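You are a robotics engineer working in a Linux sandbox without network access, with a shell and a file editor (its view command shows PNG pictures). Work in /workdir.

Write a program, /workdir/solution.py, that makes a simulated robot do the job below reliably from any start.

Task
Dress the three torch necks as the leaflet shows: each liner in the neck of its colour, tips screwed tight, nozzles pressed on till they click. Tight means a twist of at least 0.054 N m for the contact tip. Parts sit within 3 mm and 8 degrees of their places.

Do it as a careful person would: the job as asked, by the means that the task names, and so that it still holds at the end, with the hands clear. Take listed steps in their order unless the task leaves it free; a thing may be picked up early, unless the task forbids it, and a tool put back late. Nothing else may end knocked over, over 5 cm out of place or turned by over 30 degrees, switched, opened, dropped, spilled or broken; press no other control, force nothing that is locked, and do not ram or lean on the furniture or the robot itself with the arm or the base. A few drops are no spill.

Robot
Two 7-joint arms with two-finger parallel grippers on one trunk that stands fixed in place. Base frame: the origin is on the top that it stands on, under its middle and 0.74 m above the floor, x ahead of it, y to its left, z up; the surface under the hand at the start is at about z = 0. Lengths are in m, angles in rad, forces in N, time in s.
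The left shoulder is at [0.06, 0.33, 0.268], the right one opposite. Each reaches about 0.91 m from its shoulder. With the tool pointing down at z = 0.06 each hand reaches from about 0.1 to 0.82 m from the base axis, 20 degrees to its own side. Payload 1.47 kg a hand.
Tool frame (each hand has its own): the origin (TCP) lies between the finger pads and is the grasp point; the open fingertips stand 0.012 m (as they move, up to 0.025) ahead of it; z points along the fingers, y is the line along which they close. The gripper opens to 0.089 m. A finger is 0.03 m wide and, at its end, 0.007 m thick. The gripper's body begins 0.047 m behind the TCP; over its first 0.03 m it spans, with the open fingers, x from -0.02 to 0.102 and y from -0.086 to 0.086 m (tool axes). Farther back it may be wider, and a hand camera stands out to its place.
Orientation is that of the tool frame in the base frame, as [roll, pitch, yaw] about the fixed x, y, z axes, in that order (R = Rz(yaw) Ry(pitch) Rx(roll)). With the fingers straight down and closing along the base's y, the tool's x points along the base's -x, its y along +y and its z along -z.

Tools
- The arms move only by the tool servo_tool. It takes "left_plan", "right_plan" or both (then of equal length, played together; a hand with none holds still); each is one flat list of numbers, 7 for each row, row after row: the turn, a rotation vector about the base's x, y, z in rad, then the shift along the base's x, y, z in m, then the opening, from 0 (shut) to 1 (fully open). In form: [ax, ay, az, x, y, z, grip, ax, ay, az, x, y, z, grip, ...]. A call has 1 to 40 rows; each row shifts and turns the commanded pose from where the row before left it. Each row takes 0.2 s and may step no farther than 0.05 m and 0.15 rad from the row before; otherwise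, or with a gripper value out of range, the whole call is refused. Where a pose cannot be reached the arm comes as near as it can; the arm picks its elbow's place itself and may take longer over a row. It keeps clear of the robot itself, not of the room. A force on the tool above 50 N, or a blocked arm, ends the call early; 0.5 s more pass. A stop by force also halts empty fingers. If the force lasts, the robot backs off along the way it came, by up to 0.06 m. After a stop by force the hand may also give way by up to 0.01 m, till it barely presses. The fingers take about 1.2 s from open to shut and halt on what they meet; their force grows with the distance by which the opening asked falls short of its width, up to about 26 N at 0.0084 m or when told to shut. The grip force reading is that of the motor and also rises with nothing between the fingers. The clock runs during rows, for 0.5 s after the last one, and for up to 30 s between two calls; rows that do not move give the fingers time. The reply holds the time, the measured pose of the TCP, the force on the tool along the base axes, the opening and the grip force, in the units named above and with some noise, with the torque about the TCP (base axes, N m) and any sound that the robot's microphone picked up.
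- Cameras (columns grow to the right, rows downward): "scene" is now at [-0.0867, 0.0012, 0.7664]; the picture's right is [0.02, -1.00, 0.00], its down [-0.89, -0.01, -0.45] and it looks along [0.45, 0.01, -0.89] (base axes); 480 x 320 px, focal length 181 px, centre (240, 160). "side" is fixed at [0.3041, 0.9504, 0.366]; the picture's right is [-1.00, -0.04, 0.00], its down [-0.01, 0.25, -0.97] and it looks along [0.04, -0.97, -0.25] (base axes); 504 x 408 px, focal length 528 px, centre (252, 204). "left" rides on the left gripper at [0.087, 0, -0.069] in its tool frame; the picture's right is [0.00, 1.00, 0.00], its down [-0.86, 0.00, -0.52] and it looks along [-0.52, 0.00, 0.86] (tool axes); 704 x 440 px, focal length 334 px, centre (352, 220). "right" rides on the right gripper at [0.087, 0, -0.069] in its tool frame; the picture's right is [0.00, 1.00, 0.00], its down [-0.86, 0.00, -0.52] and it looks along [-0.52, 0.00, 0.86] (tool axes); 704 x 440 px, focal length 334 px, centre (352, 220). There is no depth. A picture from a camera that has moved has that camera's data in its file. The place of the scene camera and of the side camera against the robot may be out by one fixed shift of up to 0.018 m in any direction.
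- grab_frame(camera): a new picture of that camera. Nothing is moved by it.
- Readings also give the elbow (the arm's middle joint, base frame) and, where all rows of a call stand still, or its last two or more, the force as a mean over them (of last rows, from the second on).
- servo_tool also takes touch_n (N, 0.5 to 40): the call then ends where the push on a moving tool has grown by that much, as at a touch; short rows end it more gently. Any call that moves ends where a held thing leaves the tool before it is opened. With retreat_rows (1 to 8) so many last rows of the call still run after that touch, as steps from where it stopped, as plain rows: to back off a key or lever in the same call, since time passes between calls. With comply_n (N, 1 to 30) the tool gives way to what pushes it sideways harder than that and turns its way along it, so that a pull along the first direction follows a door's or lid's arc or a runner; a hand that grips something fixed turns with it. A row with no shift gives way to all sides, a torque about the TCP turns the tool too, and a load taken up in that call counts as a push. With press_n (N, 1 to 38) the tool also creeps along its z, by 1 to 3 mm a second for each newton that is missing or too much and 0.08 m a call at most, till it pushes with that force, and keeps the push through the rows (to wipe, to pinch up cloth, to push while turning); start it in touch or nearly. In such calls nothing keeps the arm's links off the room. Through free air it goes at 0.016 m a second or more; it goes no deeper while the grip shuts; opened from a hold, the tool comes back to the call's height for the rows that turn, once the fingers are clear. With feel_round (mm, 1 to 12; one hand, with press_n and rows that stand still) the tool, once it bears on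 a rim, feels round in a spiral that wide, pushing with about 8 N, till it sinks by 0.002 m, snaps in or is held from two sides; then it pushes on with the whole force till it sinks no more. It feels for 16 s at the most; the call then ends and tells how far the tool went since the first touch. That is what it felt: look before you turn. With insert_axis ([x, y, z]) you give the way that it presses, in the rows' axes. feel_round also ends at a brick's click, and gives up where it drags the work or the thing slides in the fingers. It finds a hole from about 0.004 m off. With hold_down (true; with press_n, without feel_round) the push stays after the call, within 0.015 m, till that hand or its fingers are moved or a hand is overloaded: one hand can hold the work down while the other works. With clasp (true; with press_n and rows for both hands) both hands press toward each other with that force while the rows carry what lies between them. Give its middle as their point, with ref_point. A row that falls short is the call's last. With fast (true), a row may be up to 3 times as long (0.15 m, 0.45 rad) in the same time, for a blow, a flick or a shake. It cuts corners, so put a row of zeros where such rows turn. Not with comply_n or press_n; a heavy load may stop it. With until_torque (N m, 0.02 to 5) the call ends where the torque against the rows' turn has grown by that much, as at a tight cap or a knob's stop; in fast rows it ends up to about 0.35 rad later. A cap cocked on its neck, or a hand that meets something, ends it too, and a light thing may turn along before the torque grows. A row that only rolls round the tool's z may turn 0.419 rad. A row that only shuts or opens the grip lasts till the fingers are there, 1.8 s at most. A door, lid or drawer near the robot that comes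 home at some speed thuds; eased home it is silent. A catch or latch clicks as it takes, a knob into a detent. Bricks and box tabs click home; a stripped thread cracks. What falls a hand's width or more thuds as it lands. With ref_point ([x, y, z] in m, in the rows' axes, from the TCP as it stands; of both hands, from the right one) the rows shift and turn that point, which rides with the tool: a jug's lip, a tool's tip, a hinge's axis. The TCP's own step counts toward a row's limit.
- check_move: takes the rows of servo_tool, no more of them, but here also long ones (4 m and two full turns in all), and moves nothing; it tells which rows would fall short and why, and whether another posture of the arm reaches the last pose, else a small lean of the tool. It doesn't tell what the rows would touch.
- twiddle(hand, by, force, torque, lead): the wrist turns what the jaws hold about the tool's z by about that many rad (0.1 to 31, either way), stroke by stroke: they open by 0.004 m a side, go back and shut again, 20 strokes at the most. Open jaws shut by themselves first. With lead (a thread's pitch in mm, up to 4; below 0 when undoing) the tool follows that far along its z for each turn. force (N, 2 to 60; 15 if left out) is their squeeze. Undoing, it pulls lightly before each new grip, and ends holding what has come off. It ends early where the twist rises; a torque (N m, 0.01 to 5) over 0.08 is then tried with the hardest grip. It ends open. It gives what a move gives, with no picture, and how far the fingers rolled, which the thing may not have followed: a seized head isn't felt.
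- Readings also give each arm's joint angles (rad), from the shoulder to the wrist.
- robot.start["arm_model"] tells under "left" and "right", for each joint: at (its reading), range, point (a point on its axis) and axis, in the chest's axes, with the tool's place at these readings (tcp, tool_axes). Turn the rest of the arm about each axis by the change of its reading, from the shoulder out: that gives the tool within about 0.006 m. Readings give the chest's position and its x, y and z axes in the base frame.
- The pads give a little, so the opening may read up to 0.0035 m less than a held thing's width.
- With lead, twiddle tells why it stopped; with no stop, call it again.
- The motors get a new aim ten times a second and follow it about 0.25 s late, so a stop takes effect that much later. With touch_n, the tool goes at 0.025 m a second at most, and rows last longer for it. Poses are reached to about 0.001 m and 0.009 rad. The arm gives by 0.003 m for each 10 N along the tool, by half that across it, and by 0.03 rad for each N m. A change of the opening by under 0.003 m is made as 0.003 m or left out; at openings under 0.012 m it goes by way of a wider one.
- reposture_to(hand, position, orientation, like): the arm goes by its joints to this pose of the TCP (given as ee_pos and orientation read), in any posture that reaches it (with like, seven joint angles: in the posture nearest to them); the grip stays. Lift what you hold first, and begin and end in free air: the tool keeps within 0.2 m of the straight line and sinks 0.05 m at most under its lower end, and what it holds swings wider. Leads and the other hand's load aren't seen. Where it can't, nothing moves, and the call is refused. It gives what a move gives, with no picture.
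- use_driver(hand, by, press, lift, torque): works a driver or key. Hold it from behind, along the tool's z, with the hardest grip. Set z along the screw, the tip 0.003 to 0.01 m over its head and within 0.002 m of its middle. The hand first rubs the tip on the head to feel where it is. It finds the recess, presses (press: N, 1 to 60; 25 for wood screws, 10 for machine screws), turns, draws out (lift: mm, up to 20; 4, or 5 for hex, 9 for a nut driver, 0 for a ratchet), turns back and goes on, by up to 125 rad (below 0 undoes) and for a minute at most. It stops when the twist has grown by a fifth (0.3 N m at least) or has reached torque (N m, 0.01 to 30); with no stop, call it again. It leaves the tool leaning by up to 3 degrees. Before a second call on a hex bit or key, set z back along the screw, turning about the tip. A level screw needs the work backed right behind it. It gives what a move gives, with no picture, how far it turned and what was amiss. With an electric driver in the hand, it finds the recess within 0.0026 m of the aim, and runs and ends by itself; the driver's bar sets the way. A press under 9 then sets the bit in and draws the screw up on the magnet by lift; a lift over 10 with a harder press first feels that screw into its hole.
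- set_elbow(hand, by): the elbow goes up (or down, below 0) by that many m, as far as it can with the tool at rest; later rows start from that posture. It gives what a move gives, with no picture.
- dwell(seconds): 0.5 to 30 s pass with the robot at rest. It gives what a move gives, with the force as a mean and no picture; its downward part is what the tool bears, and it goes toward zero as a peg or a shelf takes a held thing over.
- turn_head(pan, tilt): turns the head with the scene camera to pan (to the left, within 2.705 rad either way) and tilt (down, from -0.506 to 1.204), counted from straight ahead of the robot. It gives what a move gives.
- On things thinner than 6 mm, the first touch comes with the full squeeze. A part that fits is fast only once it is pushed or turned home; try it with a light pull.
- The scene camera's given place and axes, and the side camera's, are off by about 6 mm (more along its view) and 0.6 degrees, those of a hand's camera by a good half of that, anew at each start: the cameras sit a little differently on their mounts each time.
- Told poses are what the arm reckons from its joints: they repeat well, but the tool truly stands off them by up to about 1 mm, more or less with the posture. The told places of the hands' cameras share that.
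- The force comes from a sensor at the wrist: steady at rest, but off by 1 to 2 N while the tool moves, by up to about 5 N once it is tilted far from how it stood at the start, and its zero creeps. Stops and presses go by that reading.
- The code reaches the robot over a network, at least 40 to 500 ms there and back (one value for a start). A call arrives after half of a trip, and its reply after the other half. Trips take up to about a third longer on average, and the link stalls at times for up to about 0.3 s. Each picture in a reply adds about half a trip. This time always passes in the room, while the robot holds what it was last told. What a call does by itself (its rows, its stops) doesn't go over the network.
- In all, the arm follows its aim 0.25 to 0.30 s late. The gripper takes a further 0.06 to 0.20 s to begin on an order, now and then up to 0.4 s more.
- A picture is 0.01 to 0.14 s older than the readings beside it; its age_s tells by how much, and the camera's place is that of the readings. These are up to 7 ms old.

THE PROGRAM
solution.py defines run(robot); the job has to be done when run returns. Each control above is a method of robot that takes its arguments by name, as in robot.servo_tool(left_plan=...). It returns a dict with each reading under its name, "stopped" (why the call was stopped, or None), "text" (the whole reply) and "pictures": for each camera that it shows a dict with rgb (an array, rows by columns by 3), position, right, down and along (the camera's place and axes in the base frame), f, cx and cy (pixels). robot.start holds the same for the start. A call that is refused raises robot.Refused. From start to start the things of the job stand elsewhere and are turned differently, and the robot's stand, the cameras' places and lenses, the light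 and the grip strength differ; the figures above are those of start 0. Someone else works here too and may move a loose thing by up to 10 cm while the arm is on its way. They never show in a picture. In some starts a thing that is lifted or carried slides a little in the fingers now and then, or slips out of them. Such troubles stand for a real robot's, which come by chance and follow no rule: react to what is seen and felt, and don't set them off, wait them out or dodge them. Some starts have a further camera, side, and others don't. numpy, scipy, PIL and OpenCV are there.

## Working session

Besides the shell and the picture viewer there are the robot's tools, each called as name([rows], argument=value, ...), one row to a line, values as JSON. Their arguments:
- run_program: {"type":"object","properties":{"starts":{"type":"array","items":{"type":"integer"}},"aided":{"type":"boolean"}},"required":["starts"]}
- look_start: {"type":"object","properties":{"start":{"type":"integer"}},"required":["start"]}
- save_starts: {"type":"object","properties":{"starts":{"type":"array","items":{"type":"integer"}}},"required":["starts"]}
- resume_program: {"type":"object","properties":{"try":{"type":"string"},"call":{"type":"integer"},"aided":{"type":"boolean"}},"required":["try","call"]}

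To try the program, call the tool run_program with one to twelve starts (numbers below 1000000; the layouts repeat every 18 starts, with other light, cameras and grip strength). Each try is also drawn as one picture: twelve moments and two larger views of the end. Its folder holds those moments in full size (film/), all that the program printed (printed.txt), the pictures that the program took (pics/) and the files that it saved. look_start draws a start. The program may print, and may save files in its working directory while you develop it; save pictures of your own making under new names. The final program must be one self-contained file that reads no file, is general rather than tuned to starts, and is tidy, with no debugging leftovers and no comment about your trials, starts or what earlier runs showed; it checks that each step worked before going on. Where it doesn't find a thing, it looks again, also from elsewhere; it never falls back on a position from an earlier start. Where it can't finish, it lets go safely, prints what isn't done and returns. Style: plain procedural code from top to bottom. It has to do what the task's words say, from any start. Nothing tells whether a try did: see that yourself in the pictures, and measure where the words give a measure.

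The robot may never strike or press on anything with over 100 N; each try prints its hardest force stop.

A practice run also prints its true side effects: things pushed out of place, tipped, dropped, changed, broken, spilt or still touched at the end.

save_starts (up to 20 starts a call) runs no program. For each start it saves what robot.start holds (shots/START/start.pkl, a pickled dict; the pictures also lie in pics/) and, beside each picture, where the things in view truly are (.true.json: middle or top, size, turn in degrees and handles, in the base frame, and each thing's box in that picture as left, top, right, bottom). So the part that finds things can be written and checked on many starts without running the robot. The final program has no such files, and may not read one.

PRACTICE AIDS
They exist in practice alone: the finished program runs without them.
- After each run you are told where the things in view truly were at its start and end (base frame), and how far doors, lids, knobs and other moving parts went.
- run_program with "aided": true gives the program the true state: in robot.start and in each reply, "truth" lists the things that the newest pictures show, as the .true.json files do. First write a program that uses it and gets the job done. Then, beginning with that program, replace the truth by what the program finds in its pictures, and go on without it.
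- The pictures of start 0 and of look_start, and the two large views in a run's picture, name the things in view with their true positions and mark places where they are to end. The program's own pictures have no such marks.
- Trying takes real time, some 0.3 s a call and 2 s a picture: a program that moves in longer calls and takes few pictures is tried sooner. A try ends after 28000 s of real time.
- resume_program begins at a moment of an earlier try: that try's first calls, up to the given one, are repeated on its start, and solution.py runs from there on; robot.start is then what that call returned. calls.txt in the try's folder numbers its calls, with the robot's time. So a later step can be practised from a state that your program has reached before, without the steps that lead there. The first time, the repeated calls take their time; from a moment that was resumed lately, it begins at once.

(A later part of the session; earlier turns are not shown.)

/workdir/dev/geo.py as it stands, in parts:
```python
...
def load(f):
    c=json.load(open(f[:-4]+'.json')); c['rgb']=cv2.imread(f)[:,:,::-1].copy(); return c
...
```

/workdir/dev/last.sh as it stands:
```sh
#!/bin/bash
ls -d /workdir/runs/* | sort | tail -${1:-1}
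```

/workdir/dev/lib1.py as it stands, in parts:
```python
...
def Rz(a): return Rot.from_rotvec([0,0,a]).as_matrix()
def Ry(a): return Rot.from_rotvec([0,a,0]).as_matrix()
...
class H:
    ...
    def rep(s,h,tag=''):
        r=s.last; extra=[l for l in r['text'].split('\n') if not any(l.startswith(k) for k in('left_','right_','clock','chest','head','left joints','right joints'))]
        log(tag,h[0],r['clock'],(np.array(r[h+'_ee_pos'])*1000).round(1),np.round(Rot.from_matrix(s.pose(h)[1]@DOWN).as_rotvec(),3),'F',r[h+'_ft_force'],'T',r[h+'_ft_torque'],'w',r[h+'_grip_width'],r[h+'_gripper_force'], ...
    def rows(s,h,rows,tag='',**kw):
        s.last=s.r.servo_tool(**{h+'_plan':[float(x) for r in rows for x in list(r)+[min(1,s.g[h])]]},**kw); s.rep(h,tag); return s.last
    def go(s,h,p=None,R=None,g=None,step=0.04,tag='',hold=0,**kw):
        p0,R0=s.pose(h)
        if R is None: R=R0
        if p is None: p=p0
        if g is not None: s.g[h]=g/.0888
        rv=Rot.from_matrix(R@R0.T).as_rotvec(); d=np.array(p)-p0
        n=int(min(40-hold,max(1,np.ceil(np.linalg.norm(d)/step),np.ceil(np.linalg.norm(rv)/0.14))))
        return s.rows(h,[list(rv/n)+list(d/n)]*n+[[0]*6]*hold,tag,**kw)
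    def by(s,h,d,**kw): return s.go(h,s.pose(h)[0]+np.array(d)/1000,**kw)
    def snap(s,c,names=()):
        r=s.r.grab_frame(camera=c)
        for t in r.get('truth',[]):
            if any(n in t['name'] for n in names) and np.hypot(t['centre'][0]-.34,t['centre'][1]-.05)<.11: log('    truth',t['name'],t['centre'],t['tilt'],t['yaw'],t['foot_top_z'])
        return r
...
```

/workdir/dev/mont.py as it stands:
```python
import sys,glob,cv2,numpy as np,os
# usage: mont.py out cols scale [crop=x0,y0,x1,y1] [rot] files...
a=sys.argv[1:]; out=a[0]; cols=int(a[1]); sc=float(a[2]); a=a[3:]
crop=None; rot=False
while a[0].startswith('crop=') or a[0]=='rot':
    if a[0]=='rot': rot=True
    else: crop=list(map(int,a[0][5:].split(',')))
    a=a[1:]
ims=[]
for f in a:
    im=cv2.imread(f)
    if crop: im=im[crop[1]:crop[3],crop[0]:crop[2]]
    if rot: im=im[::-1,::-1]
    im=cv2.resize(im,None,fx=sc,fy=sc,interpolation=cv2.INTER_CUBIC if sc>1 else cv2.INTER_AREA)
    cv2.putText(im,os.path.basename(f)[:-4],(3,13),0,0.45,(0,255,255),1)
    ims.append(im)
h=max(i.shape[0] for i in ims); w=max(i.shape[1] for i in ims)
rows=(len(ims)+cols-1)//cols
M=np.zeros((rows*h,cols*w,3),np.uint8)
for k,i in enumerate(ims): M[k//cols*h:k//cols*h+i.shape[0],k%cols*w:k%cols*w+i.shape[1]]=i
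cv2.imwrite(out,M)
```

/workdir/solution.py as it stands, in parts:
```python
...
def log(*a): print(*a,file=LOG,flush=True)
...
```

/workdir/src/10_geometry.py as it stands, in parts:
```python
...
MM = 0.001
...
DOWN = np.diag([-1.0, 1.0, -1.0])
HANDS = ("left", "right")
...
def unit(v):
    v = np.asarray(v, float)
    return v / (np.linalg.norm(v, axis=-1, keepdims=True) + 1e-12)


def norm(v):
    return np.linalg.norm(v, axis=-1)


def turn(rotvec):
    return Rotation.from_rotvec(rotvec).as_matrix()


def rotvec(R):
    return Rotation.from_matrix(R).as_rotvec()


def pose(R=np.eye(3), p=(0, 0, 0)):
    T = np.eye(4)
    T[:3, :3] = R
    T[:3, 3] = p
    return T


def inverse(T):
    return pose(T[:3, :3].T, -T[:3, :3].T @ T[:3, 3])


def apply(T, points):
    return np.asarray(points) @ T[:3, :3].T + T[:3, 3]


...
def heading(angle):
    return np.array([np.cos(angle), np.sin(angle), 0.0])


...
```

View /workdir/v/m.png

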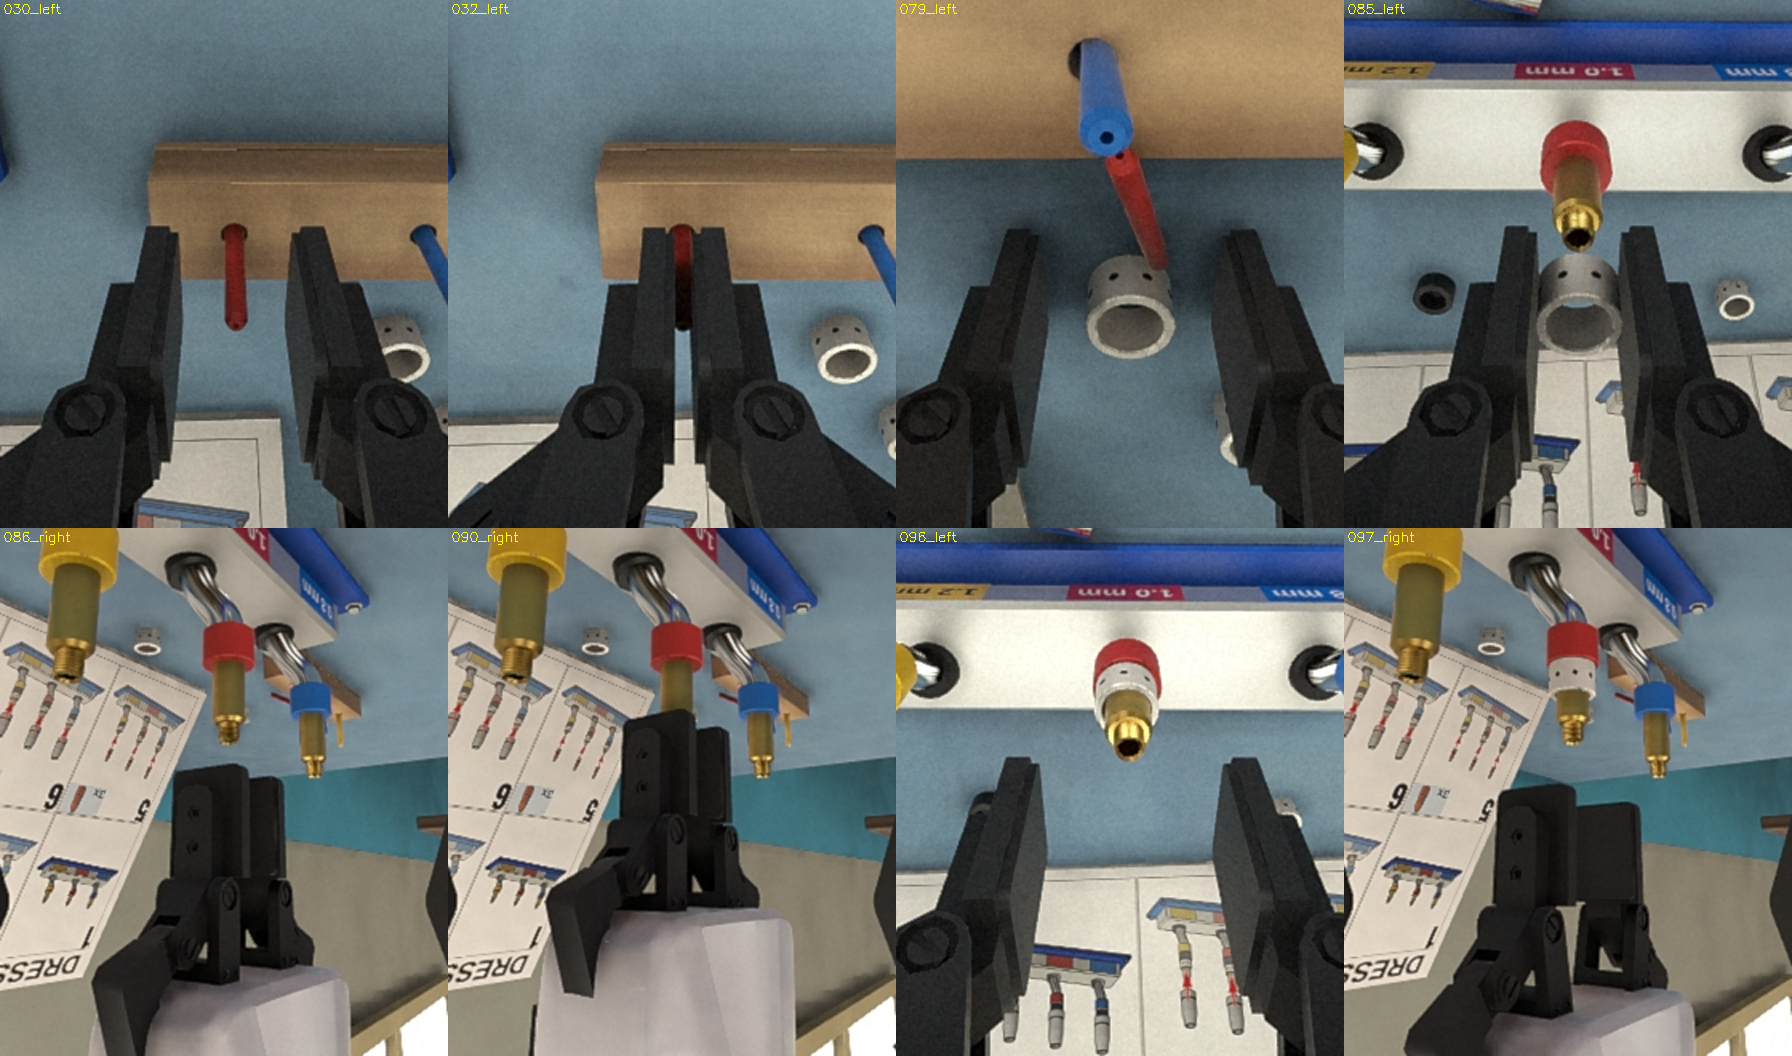

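View /workdir/runs/004_start0/film.png

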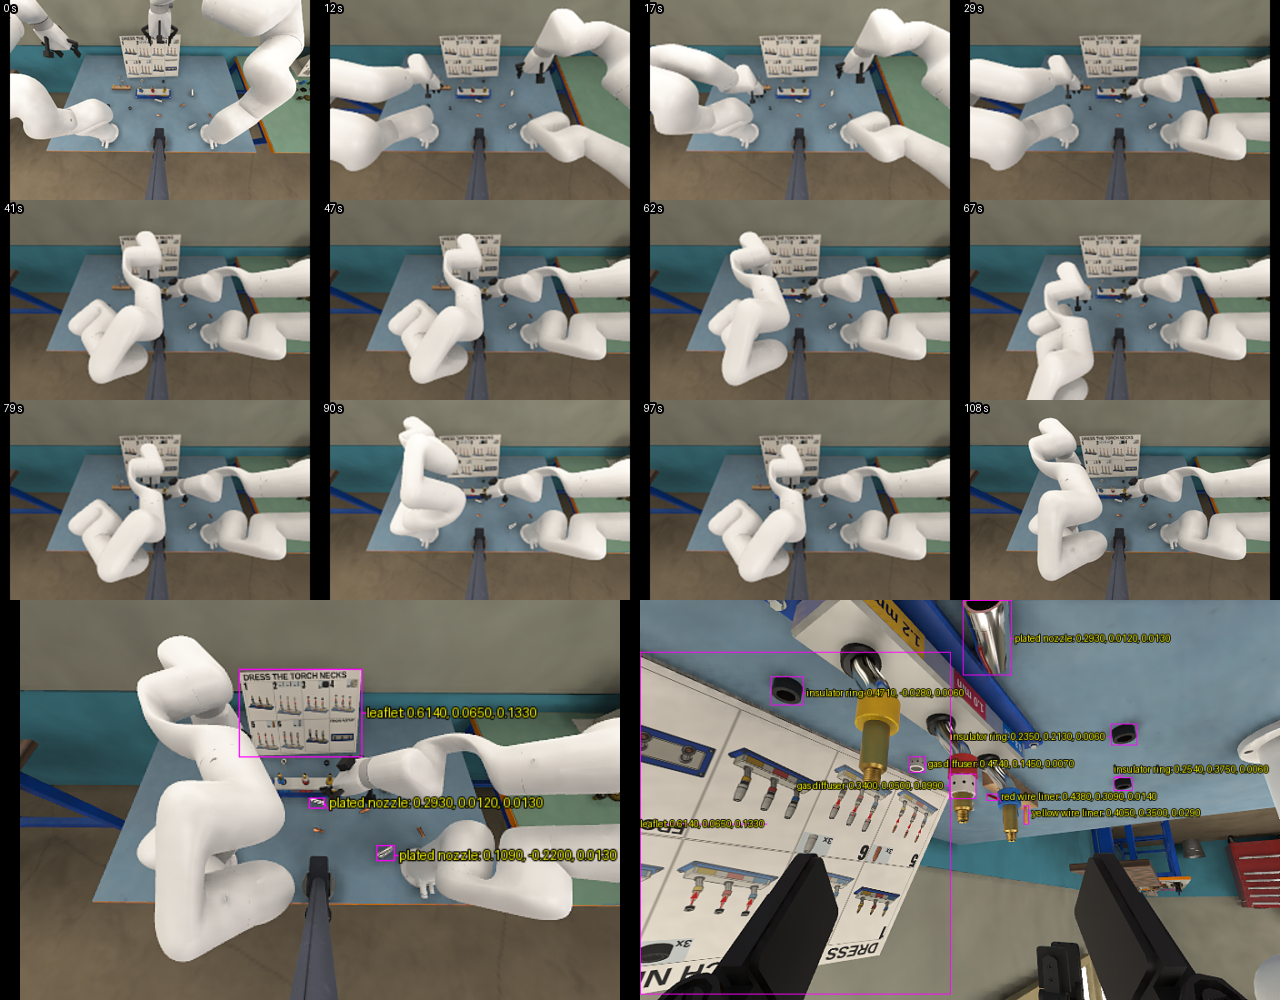

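```bash
cd /workdir
cat > src/20_arms.py <<'E'


# ---------------------------------------------------------------- the arms

def arm_model(start, hand):
    """Joint axes of one arm at its start posture, and balls that cover its links."""
    model = start["arm_model"][hand]
    chest = pose(np.array(start["chest axes"]).T, start["chest position"])
    points = apply(chest, model["point"])
    axes = unit(np.array(model["axis"]) @ chest[:3, :3].T)
    tool = chest @ pose(turn(rotvec(np.array(model["tool_axes"]).T)), model["tcp"])
    shoulder, upper, elbow, wrist, flange = points[[1, 2, 3, 5, 6]]
    forearm = axes[4] * np.dot(elbow - wrist, axes[4])
    balls = [(0, shoulder * [1, 1, k], 0.06) for k in (0.1, 0.3, 0.5, 0.7)]
    balls += [(1, shoulder + k * axes[1], 0.058) for k in (-0.045, 0, 0.045)]
    balls += [(2, shoulder + k * (upper - shoulder), 0.062) for k in (0.3, 0.55, 0.8)]
    balls += [(3, elbow + k * axes[3], 0.055) for k in (-0.04, 0.04)]
    balls += [(4, wrist + k * forearm, 0.055) for k in (0.9, 0.7, 0.5)]
    balls += [(5, wrist + 0.25 * forearm, 0.06), (5, wrist, 0.065)]
    balls += [(6, flange - k * tool[:3, 2], 0.046) for k in (0.0, 0.05, 0.1)]
    links, centres, radii = (np.array(column) for column in zip(*balls))
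    return {"points": points, "axes": axes, "at": np.array(model["at"]), "range": np.array(model["range"]),
            "tool": tool, "links": links, "centres": centres, "radii": radii, "side": np.sign(axes[0, 2])}


def link_motions(arm, joints):
    """For each posture, how the base and the seven links have moved since the start."""
    angles = np.atleast_2d(joints) - arm["at"]
    motions = np.tile(np.eye(4), (len(angles), 8, 1, 1))
    for i, (point, axis) in enumerate(zip(arm["points"], arm["axes"])):
        K = np.cross(np.eye(3), axis)
        a = angles[:, i, None, None]
        step = motions[:, i + 1]
        step[:, :3, :3] += np.sin(a) * K + (1 - np.cos(a)) * (K @ K)
        step[:, :3, 3] = point - step[:, :3, :3] @ point
        motions[:, i + 1] = motions[:, i] @ step
    return motions


def tool_poses(arm, joints):
    return link_motions(arm, joints)[:, 7] @ arm["tool"]


def arm_balls(arm, joints):
    motions = link_motions(arm, joints)[:, arm["links"]]
    return np.einsum("nkij,kj->nki", motions[..., :3, :3], arm["centres"]) + motions[..., :3, 3]


def solve_joints(arm, targets, seeds, rounds=25):
    """Postures near the seeds that reach the targets, with the upper arm's twist kept; and which ones do."""
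    joints = np.array(seeds, float)
    for _ in range(rounds):
        motions = link_motions(arm, joints)
        tool = motions[:, 7] @ arm["tool"]
        error = np.hstack([targets[:, :3, 3] - tool[:, :3, 3],
                           0.2 * rotvec(targets[:, :3, :3] @ tool[:, :3, :3].transpose(0, 2, 1))])
        axes = np.einsum("nkij,kj->nki", motions[:, :7, :3, :3], arm["axes"])
        points = np.einsum("nkij,kj->nki", motions[:, :7, :3, :3], arm["points"]) + motions[:, :7, :3, 3]
        J = np.concatenate([np.cross(axes, tool[:, None, :3, 3] - points), 0.2 * axes], axis=2)
        J[:, 2] = 0
        normal = J.transpose(0, 2, 1) @ J + 1e-4 * np.eye(6)
        step = (J @ np.linalg.solve(normal, error[..., None]))[..., 0]
        joints += step / np.maximum(1, np.abs(step).max(1, keepdims=True) / 0.5)
    joints[:, 0::2] = (joints[:, 0::2] + np.pi) % (2 * np.pi) - np.pi
    return joints, norm(error) < 0.5 * MM


def elbow_up_seeds(arm, targets, twist):
    """Rough elbow-up postures for the targets."""
    reach = targets[:, :3, 3] - 0.247 * targets[:, :3, 2] - arm["points"][1]
    bearing = np.arctan2(reach[:, 1], reach[:, 0])
    seeds = np.tile([0, 0, twist, 1.9, 0, 1.2, 0], (len(targets), 1)).astype(float)
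    seeds[:, 0] = arm["side"] * bearing
    seeds[:, 1] = 2.6 * (norm(reach[:, :2]) - 0.42)
    seeds[:, 3] = 1.9 - 2.5 * (norm(reach[:, :2]) - 0.4)
    tool = tool_poses(arm, seeds)
    across = np.einsum("nji,nj->ni", tool[:, :3, :3], targets[:, :3, 0])
    seeds[:, 6] = np.sign(arm["axes"][6] @ arm["tool"][:3, 2]) * np.arctan2(across[:, 1], across[:, 0])
    return seeds


def joint_margin(arm, joints):
    return np.minimum(joints - arm["range"][:, 0], arm["range"][:, 1] - joints).min(-1)
E
cat > dev/k.py <<'E'
exec(open('/workdir/src/10_geometry.py').read()+open('/workdir/src/20_arms.py').read())
import pickle,time
np.set_printoptions(suppress=True,linewidth=200,precision=3)
s=pickle.load(open('/workdir/shots/0/start.pkl','rb'))
L=pickle.load(open('/workdir/runs/003_start0/log.pkl','rb'))
for h in HANDS:
    A=arm_model(s,h)
    for hh,r,c in L[::3]:
        if hh==h: print(r[h+'_joint angles'],(tool_poses(A,r[h+'_joint angles'])[0,:3,3]-r[h+'_ee_pos'])*1000)
    rng=np.random.default_rng(0); N=1000
    T=np.array([pose(turn(Z*rng.uniform(-3.2,3.2))@turn(Y*rng.uniform(-1,1))@turn(Z*rng.uniform(-3.2,3.2))@DOWN,[rng.uniform(.2,.5),rng.uniform(-.2,.2),rng.uniform(.02,.2)]) for _ in range(N)])
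    for n in(10,15,25,60):
        t=time.time(); q,ok=solve_joints(A,T,elbow_up_seeds(A,T,0),n); print(n,time.time()-t,ok.mean(),(ok&(joint_margin(A,q)>.05)).mean())
    print(q[ok].min(0),q[ok].max(0))
E
OMP_NUM_THREADS=1 python3 dev/k.py
```

```text
[-0.925, -1.199, 0.956, 2.08, 0.922, 1.866, 3.058] [0.057 0.133 0.694]
[-1.119, -0.927, 1.239, 2.004, 0.777, 1.613, 2.15] [-0.624 -0.105 -0.622]
[-0.986, -1.107, 1.086, 2.421, 0.918, 1.515, 2.777] [0.053 0.052 0.162]
[-1.548, -0.56, 1.042, 2.806, 0.71, 0.777, 2.009] [0.096 0.078 0.148]
[-1.548, -0.56, 1.044, 2.806, 0.71, 0.777, 2.009] [ 0.083 -0.325 -0.003]
10 0.06550359725952148 0.967 0.918
15 0.08789563179016113 0.969 0.92
25 0.14752459526062012 0.969 0.92
60 0.34992551803588867 0.969 0.92
[ 0.071 -2.324  0.     0.421 -2.475 -1.255 -3.139] [1.603 1.348 0.    3.324 2.436 2.271 3.135]
[0.609, 0.173, 0.328, 1.785, -0.051, 1.19, -1.887] [ 0.134 -0.287  0.118]
[0.675, 0.452, 0.49, 1.48, -0.394, 1.365, -1.002] [0.033 0.236 0.004]
[0.314, 0.461, 0.501, 1.342, 0.093, 1.557, -2.061] [-0.442  0.183 -0.203]
[0.414, -0.042, 0.66, 2.161, 0.023, 1.018, -2.082] [-1.     0.03   0.009]
[0.539, -0.846, -1.258, 2.768, -1.002, 1.009, -3.025] [-0.27  -0.418  0.239]
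10 0.06100749969482422 0.961 0.904
15 0.0889747142791748 0.968 0.909
25 0.14035511016845703 0.968 0.909
60 0.35889339447021484 0.968 0.909
[-0.041 -2.218  0.     0.493 -2.423 -1.189 -3.14 ] [1.561 1.26  0.    3.967 2.527 2.214 3.127]
```

```bash
cd /workdir; cat >> dev/lib1.py <<'E'
def fr(z,x):
    z=np.array(z,float);z/=np.linalg.norm(z);y=np.cross(z,x);y/=np.linalg.norm(y);return np.c_[np.cross(y,z),y,z]
def jump(h,hand,p,R,twist=0,tag='jump'):
    A=h.arms[hand]; T=pose(R,p)[None]; q,ok=solve_joints(A,T,elbow_up_seeds(A,T,twist))
    log('  want',q[0].round(2),ok)
    h.last=h.r.reposture_to(hand=hand,position=[float(x) for x in p],orientation=[float(x) for x in Rot.from_matrix(R).as_euler('xyz')],like=[float(x) for x in q[0]])
    h.rep(hand,tag); log('  got ',np.round(h.last[hand+'_joint angles'],2))
def fine(h,hand,p,R=None,n=3):
    for i in range(n):
        if np.abs(h.pose(hand)[0]-p).max()<.0003: break
        h.go(hand,p,R,tag='fine')
def truth(h,names):
    for t in h.last.get('truth',[]):
        if any(n in t['name'] for n in names) and t['centre'][2]>.03: log('    truth',t['name'],t['centre'],t['tilt'],t['yaw'],t['foot_top_z'])
E
cat src/10_geometry.py src/20_arms.py dev/lib1.py > solution.py; cat >> solution.py <<'E'
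def run(robot):
    h=H(robot); L='left'; R='right'; h.arms={k:arm_model(robot.start,k) for k in HANDS}
    jump(h,L,[.33,.3,.25],Rz(-1)@DOWN)
    a=heading(np.radians(114)); base=np.array([.261,-.163,.006])-a*.0185
    Rg=fr(-Z,-a); p=base+a*(.013-.016); p[2]=.0262
    jump(h,R,p+[0,0,.12],Rg); h.go(R,p+[0,0,.03],Rg,.03); h.snap(R); h.go(R,p,Rg); h.go(R,g=0,tag='grip'); h.snap(R)
    G=inverse(pose(h.pose(R)[1],h.pose(R)[0]))@pose(fr(a,Z),base)
    h.by(R,[0,0,60],step=.02); h.snap(R); truth(h,['tip'])
    a2=unit([0,1,1]); P=pose(fr(a2,[0,-1,1]),[.3,-.12,.22]); TA=P@inverse(G)
    jump(h,R,TA[:3,3],TA[:3,:3]); truth(h,['tip'])
    RB=fr(-a2,-X); pB=P[:3,3]+a2*(.0155+.025)
    jump(h,L,pB+a2*.08,RB); h.go(L,g=.028); h.snap(L); h.snap(R); h.snap('side')
    h.go(L,pB+a2*.02,RB); h.snap(L); h.go(L,pB,RB,step=.002,touch_n=5); h.snap(L); h.snap(R);h.snap('side')
    h.go(L,g=0,tag='grip'); h.rep(R); truth(h,['tip'])
    h.go(R,g=.03,hold=2); h.rep(L); h.go(R,h.pose(R)[0]-TA[:3,2]*.06); h.snap(L); h.snap(R); truth(h,['tip'])
    N=np.array([.340,.050,.127])
    Ro=Rz(1.0)@Ry(-.7)@DOWN; h.go(R,[.26,-.16,.22]); jump(h,L,N+[0,0,.1],DOWN); truth(h,['tip'])
    jump(h,R,[.27,-.06,.19],Ro); h.go(R,g=.0888)
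    h.go(L,N+[0,0,.048],DOWN); fine(h,L,N+[0,0,.048],DOWN); h.snap(L); h.snap(R); truth(h,['tip'])
    h.by(L,[0,0,-16],step=.0004,touch_n=4,tag='in'); h.snap(R); truth(h,['tip'])
    h.rows(L,[[0]*6]*5,press_n=5,tag='press'); truth(h,['tip'])
    h.go(L,g=.03,hold=5,tag='open'); h.snap(L); h.snap(R); truth(h,['tip'])
    h.go(L,g=0,tag='grip'); truth(h,['tip'])
    for i in range(6):
        h.last=robot.twiddle(hand=L,by=9,lead=1.0,torque=.08); h.rep(L,'twiddle'); truth(h,['tip'])
    h.snap(R); h.snap(L)
E
```

```text
(no output)
```

run_program(starts=[18], aided=true)

```text
start 18: the program ran to its end; ended at 189 s after 48 calls; force stops 0; side effects: none; picture: runs/005_start18/film.png
truly, at the start (base frame, m): blue wire liner middle [0.405, 0.3, 0.029], turned -90.0 degrees; insulator ring middle [0.471, -0.028, 0.006], turned 171.0 degrees; gas diffuser middle [0.512, 0.34, 0.007], turned 4.0 degrees; red wire liner middle [0.405, 0.25, 0.029], turned -90.0 degrees; insulator ring middle [0.235, 0.213, 0.006], turned 19.0 degrees; gas diffuser middle [0.465, 0.307, 0.007], turned 158.0 degrees; yellow wire liner middle [0.405, 0.35, 0.029], turned -90.0 degrees; insulator ring middle [0.254, 0.375, 0.006], turned 44.0 degrees; gas diffuser middle [0.474, 0.145, 0.007], turned 175.0 degrees; contact tip middle [0.183, 0.0, 0.006], turned -104.0 degrees; plated nozzle middle [0.361, -0.248, 0.013], turned 172.0 degrees; contact tip middle [0.261, -0.163, 0.006], turned 114.0 degrees; plated nozzle middle [0.109, -0.22, 0.013], turned -59.0 degrees; contact tip middle [0.18, -0.356, 0.006], turned -160.0 degrees; plated nozzle middle [0.293, 0.012, 0.013], turned 71.0 degrees; leaflet middle [0.614, 0.065, 0.133], turned -87.0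 degrees
truly, at the end (base frame, m): blue wire liner middle [0.405, 0.3, 0.029], turned -90.0 degrees; insulator ring middle [0.471, -0.028, 0.006], turned 171.0 degrees; gas diffuser middle [0.512, 0.34, 0.007], turned 4.0 degrees; red wire liner middle [0.405, 0.25, 0.029], turned -90.0 degrees; insulator ring middle [0.235, 0.213, 0.006], turned 19.0 degrees; gas diffuser middle [0.465, 0.307, 0.007], turned 158.0 degrees; yellow wire liner middle [0.405, 0.35, 0.029], turned -90.0 degrees; insulator ring middle [0.254, 0.375, 0.006], turned 44.0 degrees; gas diffuser middle [0.474, 0.145, 0.007], turned 175.0 degrees; contact tip middle [0.183, 0.0, 0.006], turned -104.0 degrees; plated nozzle middle [0.361, -0.248, 0.013], turned 172.0 degrees; contact tip middle [0.34, 0.05, 0.137], turned -91.0 degrees; plated nozzle middle [0.109, -0.22, 0.013], turned -59.0 degrees; contact tip middle [0.18, -0.356, 0.006], turned -160.0 degrees; plated nozzle middle [0.293, 0.012, 0.013], turned 71.0 degrees; leaflet middle [0.614, 0.065, 0.133], turned -87.0 degrees
```

```bash
cd /workdir; D=$(dev/last.sh); cat $D/log.txt | cut -c1-420; ls $D/pics/*.png | xargs -n1 basename | tr '\n' ' '
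```

```text
  want [ 0.11 -0.72  0.    2.59 -0.    1.28  2.25] [ True]
jump l 6.2 [329.9 299.9 249.9] [ 0.001 -0.001 -1.003] F [0.3, 0.0, 0.0] T [0.0, 0.03, 0.01] w 0.0887 0.0 
  got  [ 0.13 -0.73 -0.02  2.59 -0.01  1.27  2.26]
  want [ 0.61 -0.68  0.    2.87  0.    0.95  1.76] [ True]
jump r 11.8 [ 269.6 -182.4  146. ] [-0.006 -0.001  1.985] F [0.1, 0.1, 0.1] T [-0.02, 0.01, 0.01] w 0.0887 0.1 
  got  [ 0.58 -0.68  0.04  2.87  0.02  0.95  1.75]
 r 13.7 [ 268.9 -183.4   56.5] [0.004 0.002 1.995] F [0.1, 0.1, 0.1] T [-0.01, 0.01, -0.01] w 0.0304 0.1 
 r 15.1 [ 270.1 -182.2   26.1] [0.006 0.004 1.995] F [0.1, -0.2, 0.3] T [0.03, 0.02, 0.0] w 0.0304 0.0 
grip r 16.4 [ 270.  -182.2   26.2] [0.004 0.002 1.987] F [0.1, -0.1, 0.0] T [0.0, 0.02, 0.0] w 0.0145 28.3 
 r 18.2 [ 270.6 -182.5   86.3] [0.004 0.002 1.987] F [-0.2, 0.1, -0.5] T [-0.02, -0.02, 0.0] w 0.0145 27.8 
    truth contact tip [0.262, -0.163, 0.066] 91 134.0 [0.06, 0.073]
  want [ 0.19 -0.78  0.    2.84  0.89  1.11  1.33] [ True]
jump r 20.5 [ 300.7 -136.4  232.9] [ 0.62  -0.614  1.481] F [0.9, 0.0, -0.6] T [0.06, 0.09, 0.1] w 0.0145 28.5 
  got  [ 0.18 -0.78  0.    2.84  0.9   1.11  1.32]
    truth contact tip [0.3, -0.107, 0.234] 45 -90.0 [0.217, 0.252]
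  want [ 0.82 -0.51  0.    2.54  0.87  0.68 -2.9 ] [ True]
jump l 27.3 [300.3 -34.7 305.1] [-0.788 -0.001 -0.002] F [-0.1, 0.4, -0.2] T [-0.06, 0.0, 0.01] w 0.0887 0.1 
  got  [ 0.86 -0.52 -0.03  2.54  0.86  0.67 -2.89]
 l 29.1 [300.3 -34.6 304.9] [-0.788 -0.001 -0.002] F [0.0, 0.4, 0.0] T [-0.03, 0.01, 0.0] w 0.0275 0.1 
 l 31.6 [299.5 -77.4 262.8] [-0.786 -0.     0.006] F [0.0, 0.6, 0.4] T [-0.01, 0.0, 0.0] w 0.0275 0.1 
 l 34.7 [300.6 -91.7 249.5] [-0.786  0.003 -0.003] F [0.1, 0.3, -0.4] T [-0.07, 0.01, 0.0] w 0.0275 0.1 
grip l 37.5 [300.5 -91.8 250. ] [-0.787  0.003 -0.003] F [-0.7, -0.5, 1.9] T [-0.04, 0.0, 0.03] w 0.0121 28.0 
 r 37.5 [ 300.2 -136.   231.9] [ 0.621 -0.612  1.48 ] F [1.0, 0.8, -2.2] T [-0.08, 0.06, 0.01] w 0.0145 27.7 
    truth contact tip [0.3, -0.107, 0.233] 46 -90.0 [0.216, 0.251]
 r 39.2 [ 300.7 -136.   232.4] [ 0.621 -0.612  1.48 ] F [0.4, -0.1, -0.3] T [0.03, 0.05, 0.06] w 0.0299 0.0 
 l 39.2 [300.6 -91.6 249. ] [-0.784  0.003 -0.003] F [0.0, 0.5, -0.4] T [-0.07, 0.0, 0.01] w 0.0121 27.4 
 r 40.4 [ 299.9 -178.9  274.3] [ 0.62  -0.613  1.478] F [0.3, -0.3, -0.2] T [0.06, 0.03, 0.04] w 0.0299 0.0 
    truth contact tip [0.3, -0.106, 0.232] 45 -90.0 [0.215, 0.25]
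 r 42.4 [ 260.5 -160.   220.1] [ 0.62 -0.61  1.48] F [0.4, -0.1, -0.1] T [0.03, 0.05, 0.08] w 0.0299 0.0 
  want [ 0.79 -0.24  0.    2.3  -0.    1.09 -2.36] [ True]
jump l 44.5 [340.7  50.3 227.4] [ 0.002 -0.    -0.002] F [0.0, 0.2, -0.2] T [-0.02, -0.01, 0.0] w 0.0121 27.8 
  got  [ 0.76 -0.24  0.02  2.3   0.    1.09 -2.36]
    truth contact tip [0.34, 0.051, 0.204] 0 -90.0 [0.186, 0.223]
  want [ 0.94 -0.82  0.    3.13  0.27  0.14  2.83] [ True]
jump r 47.1 [270.  -60.1 189.2] [ 0.348 -0.638  0.958] F [0.4, -0.1, -0.2] T [0.03, 0.04, 0.05] w 0.0299 0.1 
  got  [ 0.93 -0.82  0.03  3.13  0.34  0.14  2.78]
 r 49.1 [270.1 -60.  189.9] [ 0.349 -0.64   0.957] F [0.3, -0.2, -0.3] T [0.04, 0.02, 0.05] w 0.0887 0.0 
 l 50.3 [339.8  50.  175.2] [-0.001  0.002 -0.002] F [0.1, 0.1, 0.0] T [-0.02, 0.0, 0.01] w 0.0121 28.0 
    truth contact tip [0.339, 0.051, 0.152] 1 -90.0 [0.134, 0.171]
in l 57.0 [339.8  50.2 167.5] [-0.001  0.002 -0.002] F [0.3, -0.2, 0.4] T [0.03, 0.03, 0.01] w 0.0121 28.1 ["stopped in row 26 (left hand): the force on the tool changed by as much as was asked; the commanded pose now lies on the row's line, as far along as the tool got"]
    truth contact tip [0.339, 0.051, 0.145] 0 -90.0 [0.126, 0.163]
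press l 59.1 [340.4  49.4 163. ] [-0.002  0.002 -0.002] F [-1.6, -0.1, 6.1] T [-0.02, 0.07, 0.01] w 0.0121 28.2 
    truth contact tip [0.34, 0.05, 0.14] 0 -92.0 [0.121, 0.158]
open l 61.9 [340.4  49.4 163. ] [-0.001  0.002 -0.002] F [0.0, 0.1, -0.1] T [-0.03, -0.01, 0.01] w 0.0304 0.2 
    truth contact tip [0.34, 0.05, 0.14] 0 -92.0 [0.121, 0.158]
grip l 64.2 [340.4  49.3 162.9] [-0.001  0.002 -0.002] F [0.1, 0.1, -0.1] T [-0.03, 0.0, 0.0] w 0.0121 27.8 
    truth contact tip [0.34, 0.05, 0.14] 0 -92.0 [0.121, 0.158]
twiddle l 102.0 [339.8  49.4 161.1] [-0.007 -0.007  0.423] F [0.2, -0.2, 0.1] T [0.02, 0.03, 0.01] w 0.0192 0.1 ['fingers rolled: 9.006', 'strokes: 4']
    truth contact tip [0.34, 0.05, 0.138] 0 113.0 [0.12, 0.157]
twiddle l 139.8 [340.   49.5 159.9] [-0.01   0.001  0.85 ] F [0.5, -0.1, 0.1] T [0.0, 0.08, 0.02] w 0.0192 0.1 ['fingers rolled: 9.006', 'strokes: 4']
    truth contact tip [0.34, 0.05, 0.137] 0 -43.0 [0.118, 0.155]
twiddle l 153.4 [340.2  49.6 160.4] [-0.004 -0.     1.035] F [0.2, -0.3, 0.2] T [0.04, 0.03, 0.01] w 0.0189 0.1 ['fingers rolled: 0.663', 'strokes: 2', 'stopped: the twist at the wrist rose to the torque asked for']
    truth contact tip [0.34, 0.05, 0.137] 0 -91.0 [0.118, 0.155]
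twiddle l 165.2 [340.3  49.7 160.2] [-0.005  0.001  1.027] F [0.2, -0.1, 0.2] T [0.01, 0.03, 0.01] w 0.0189 0.0 ['fingers rolled: 0.017', 'strokes: 2', 'stopped: the twist at the wrist rose to the torque asked for']
    truth contact tip [0.34, 0.05, 0.137] 0 -91.0 [0.118, 0.155]
twiddle l 176.9 [340.3  49.8 160. ] [-0.005  0.001  1.032] F [0.3, 0.3, -0.1] T [-0.05, 0.04, 0.0] w 0.0189 0.0 ['fingers rolled: 0.0', 'strokes: 2', 'stopped: the twist at the wrist rose to the torque asked for']
    truth contact tip [0.34, 0.05, 0.137] 0 -91.0 [0.118, 0.155]
twiddle l 188.6 [340.4  49.8 159.7] [-0.004  0.004  1.036] F [0.1, 0.0, -0.1] T [0.0, 0.02, 0.01] w 0.0189 0.1 ['fingers rolled: 0.0', 'strokes: 2', 'stopped: the twist at the wrist rose to the torque asked for']
    truth contact tip [0.34, 0.05, 0.137] 0 -91.0 [0.118, 0.155]
000_left.png 000_right.png 000_scene.png 000_side.png 006_right.png 009_right.png 012_right.png 017_left.png 018_right.png 019_side.png 021_left.png 024_left.png 025_right.png 026_side.png 031_left.png 032_right.png 039_left.png 040_right.png 043_right.png 046_left.png 048_right.png 062_right.png 063_left.png 
```

```bash
cd /workdir; P=runs/005_start18/pics; python3 dev/mont.py v/m.png 5 1.3 crop=212,110,492,440 $P/009_right.png $P/012_right.png $P/017_left.png $P/021_left.png $P/024_left.png $P/025_right.png $P/031_left.png $P/039_left.png $P/040_right.png $P/062_right.png; python3 dev/mont.py v/m2.png 2 1.6 $P/019_side.png $P/026_side.png
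```

```text
(no output)
```

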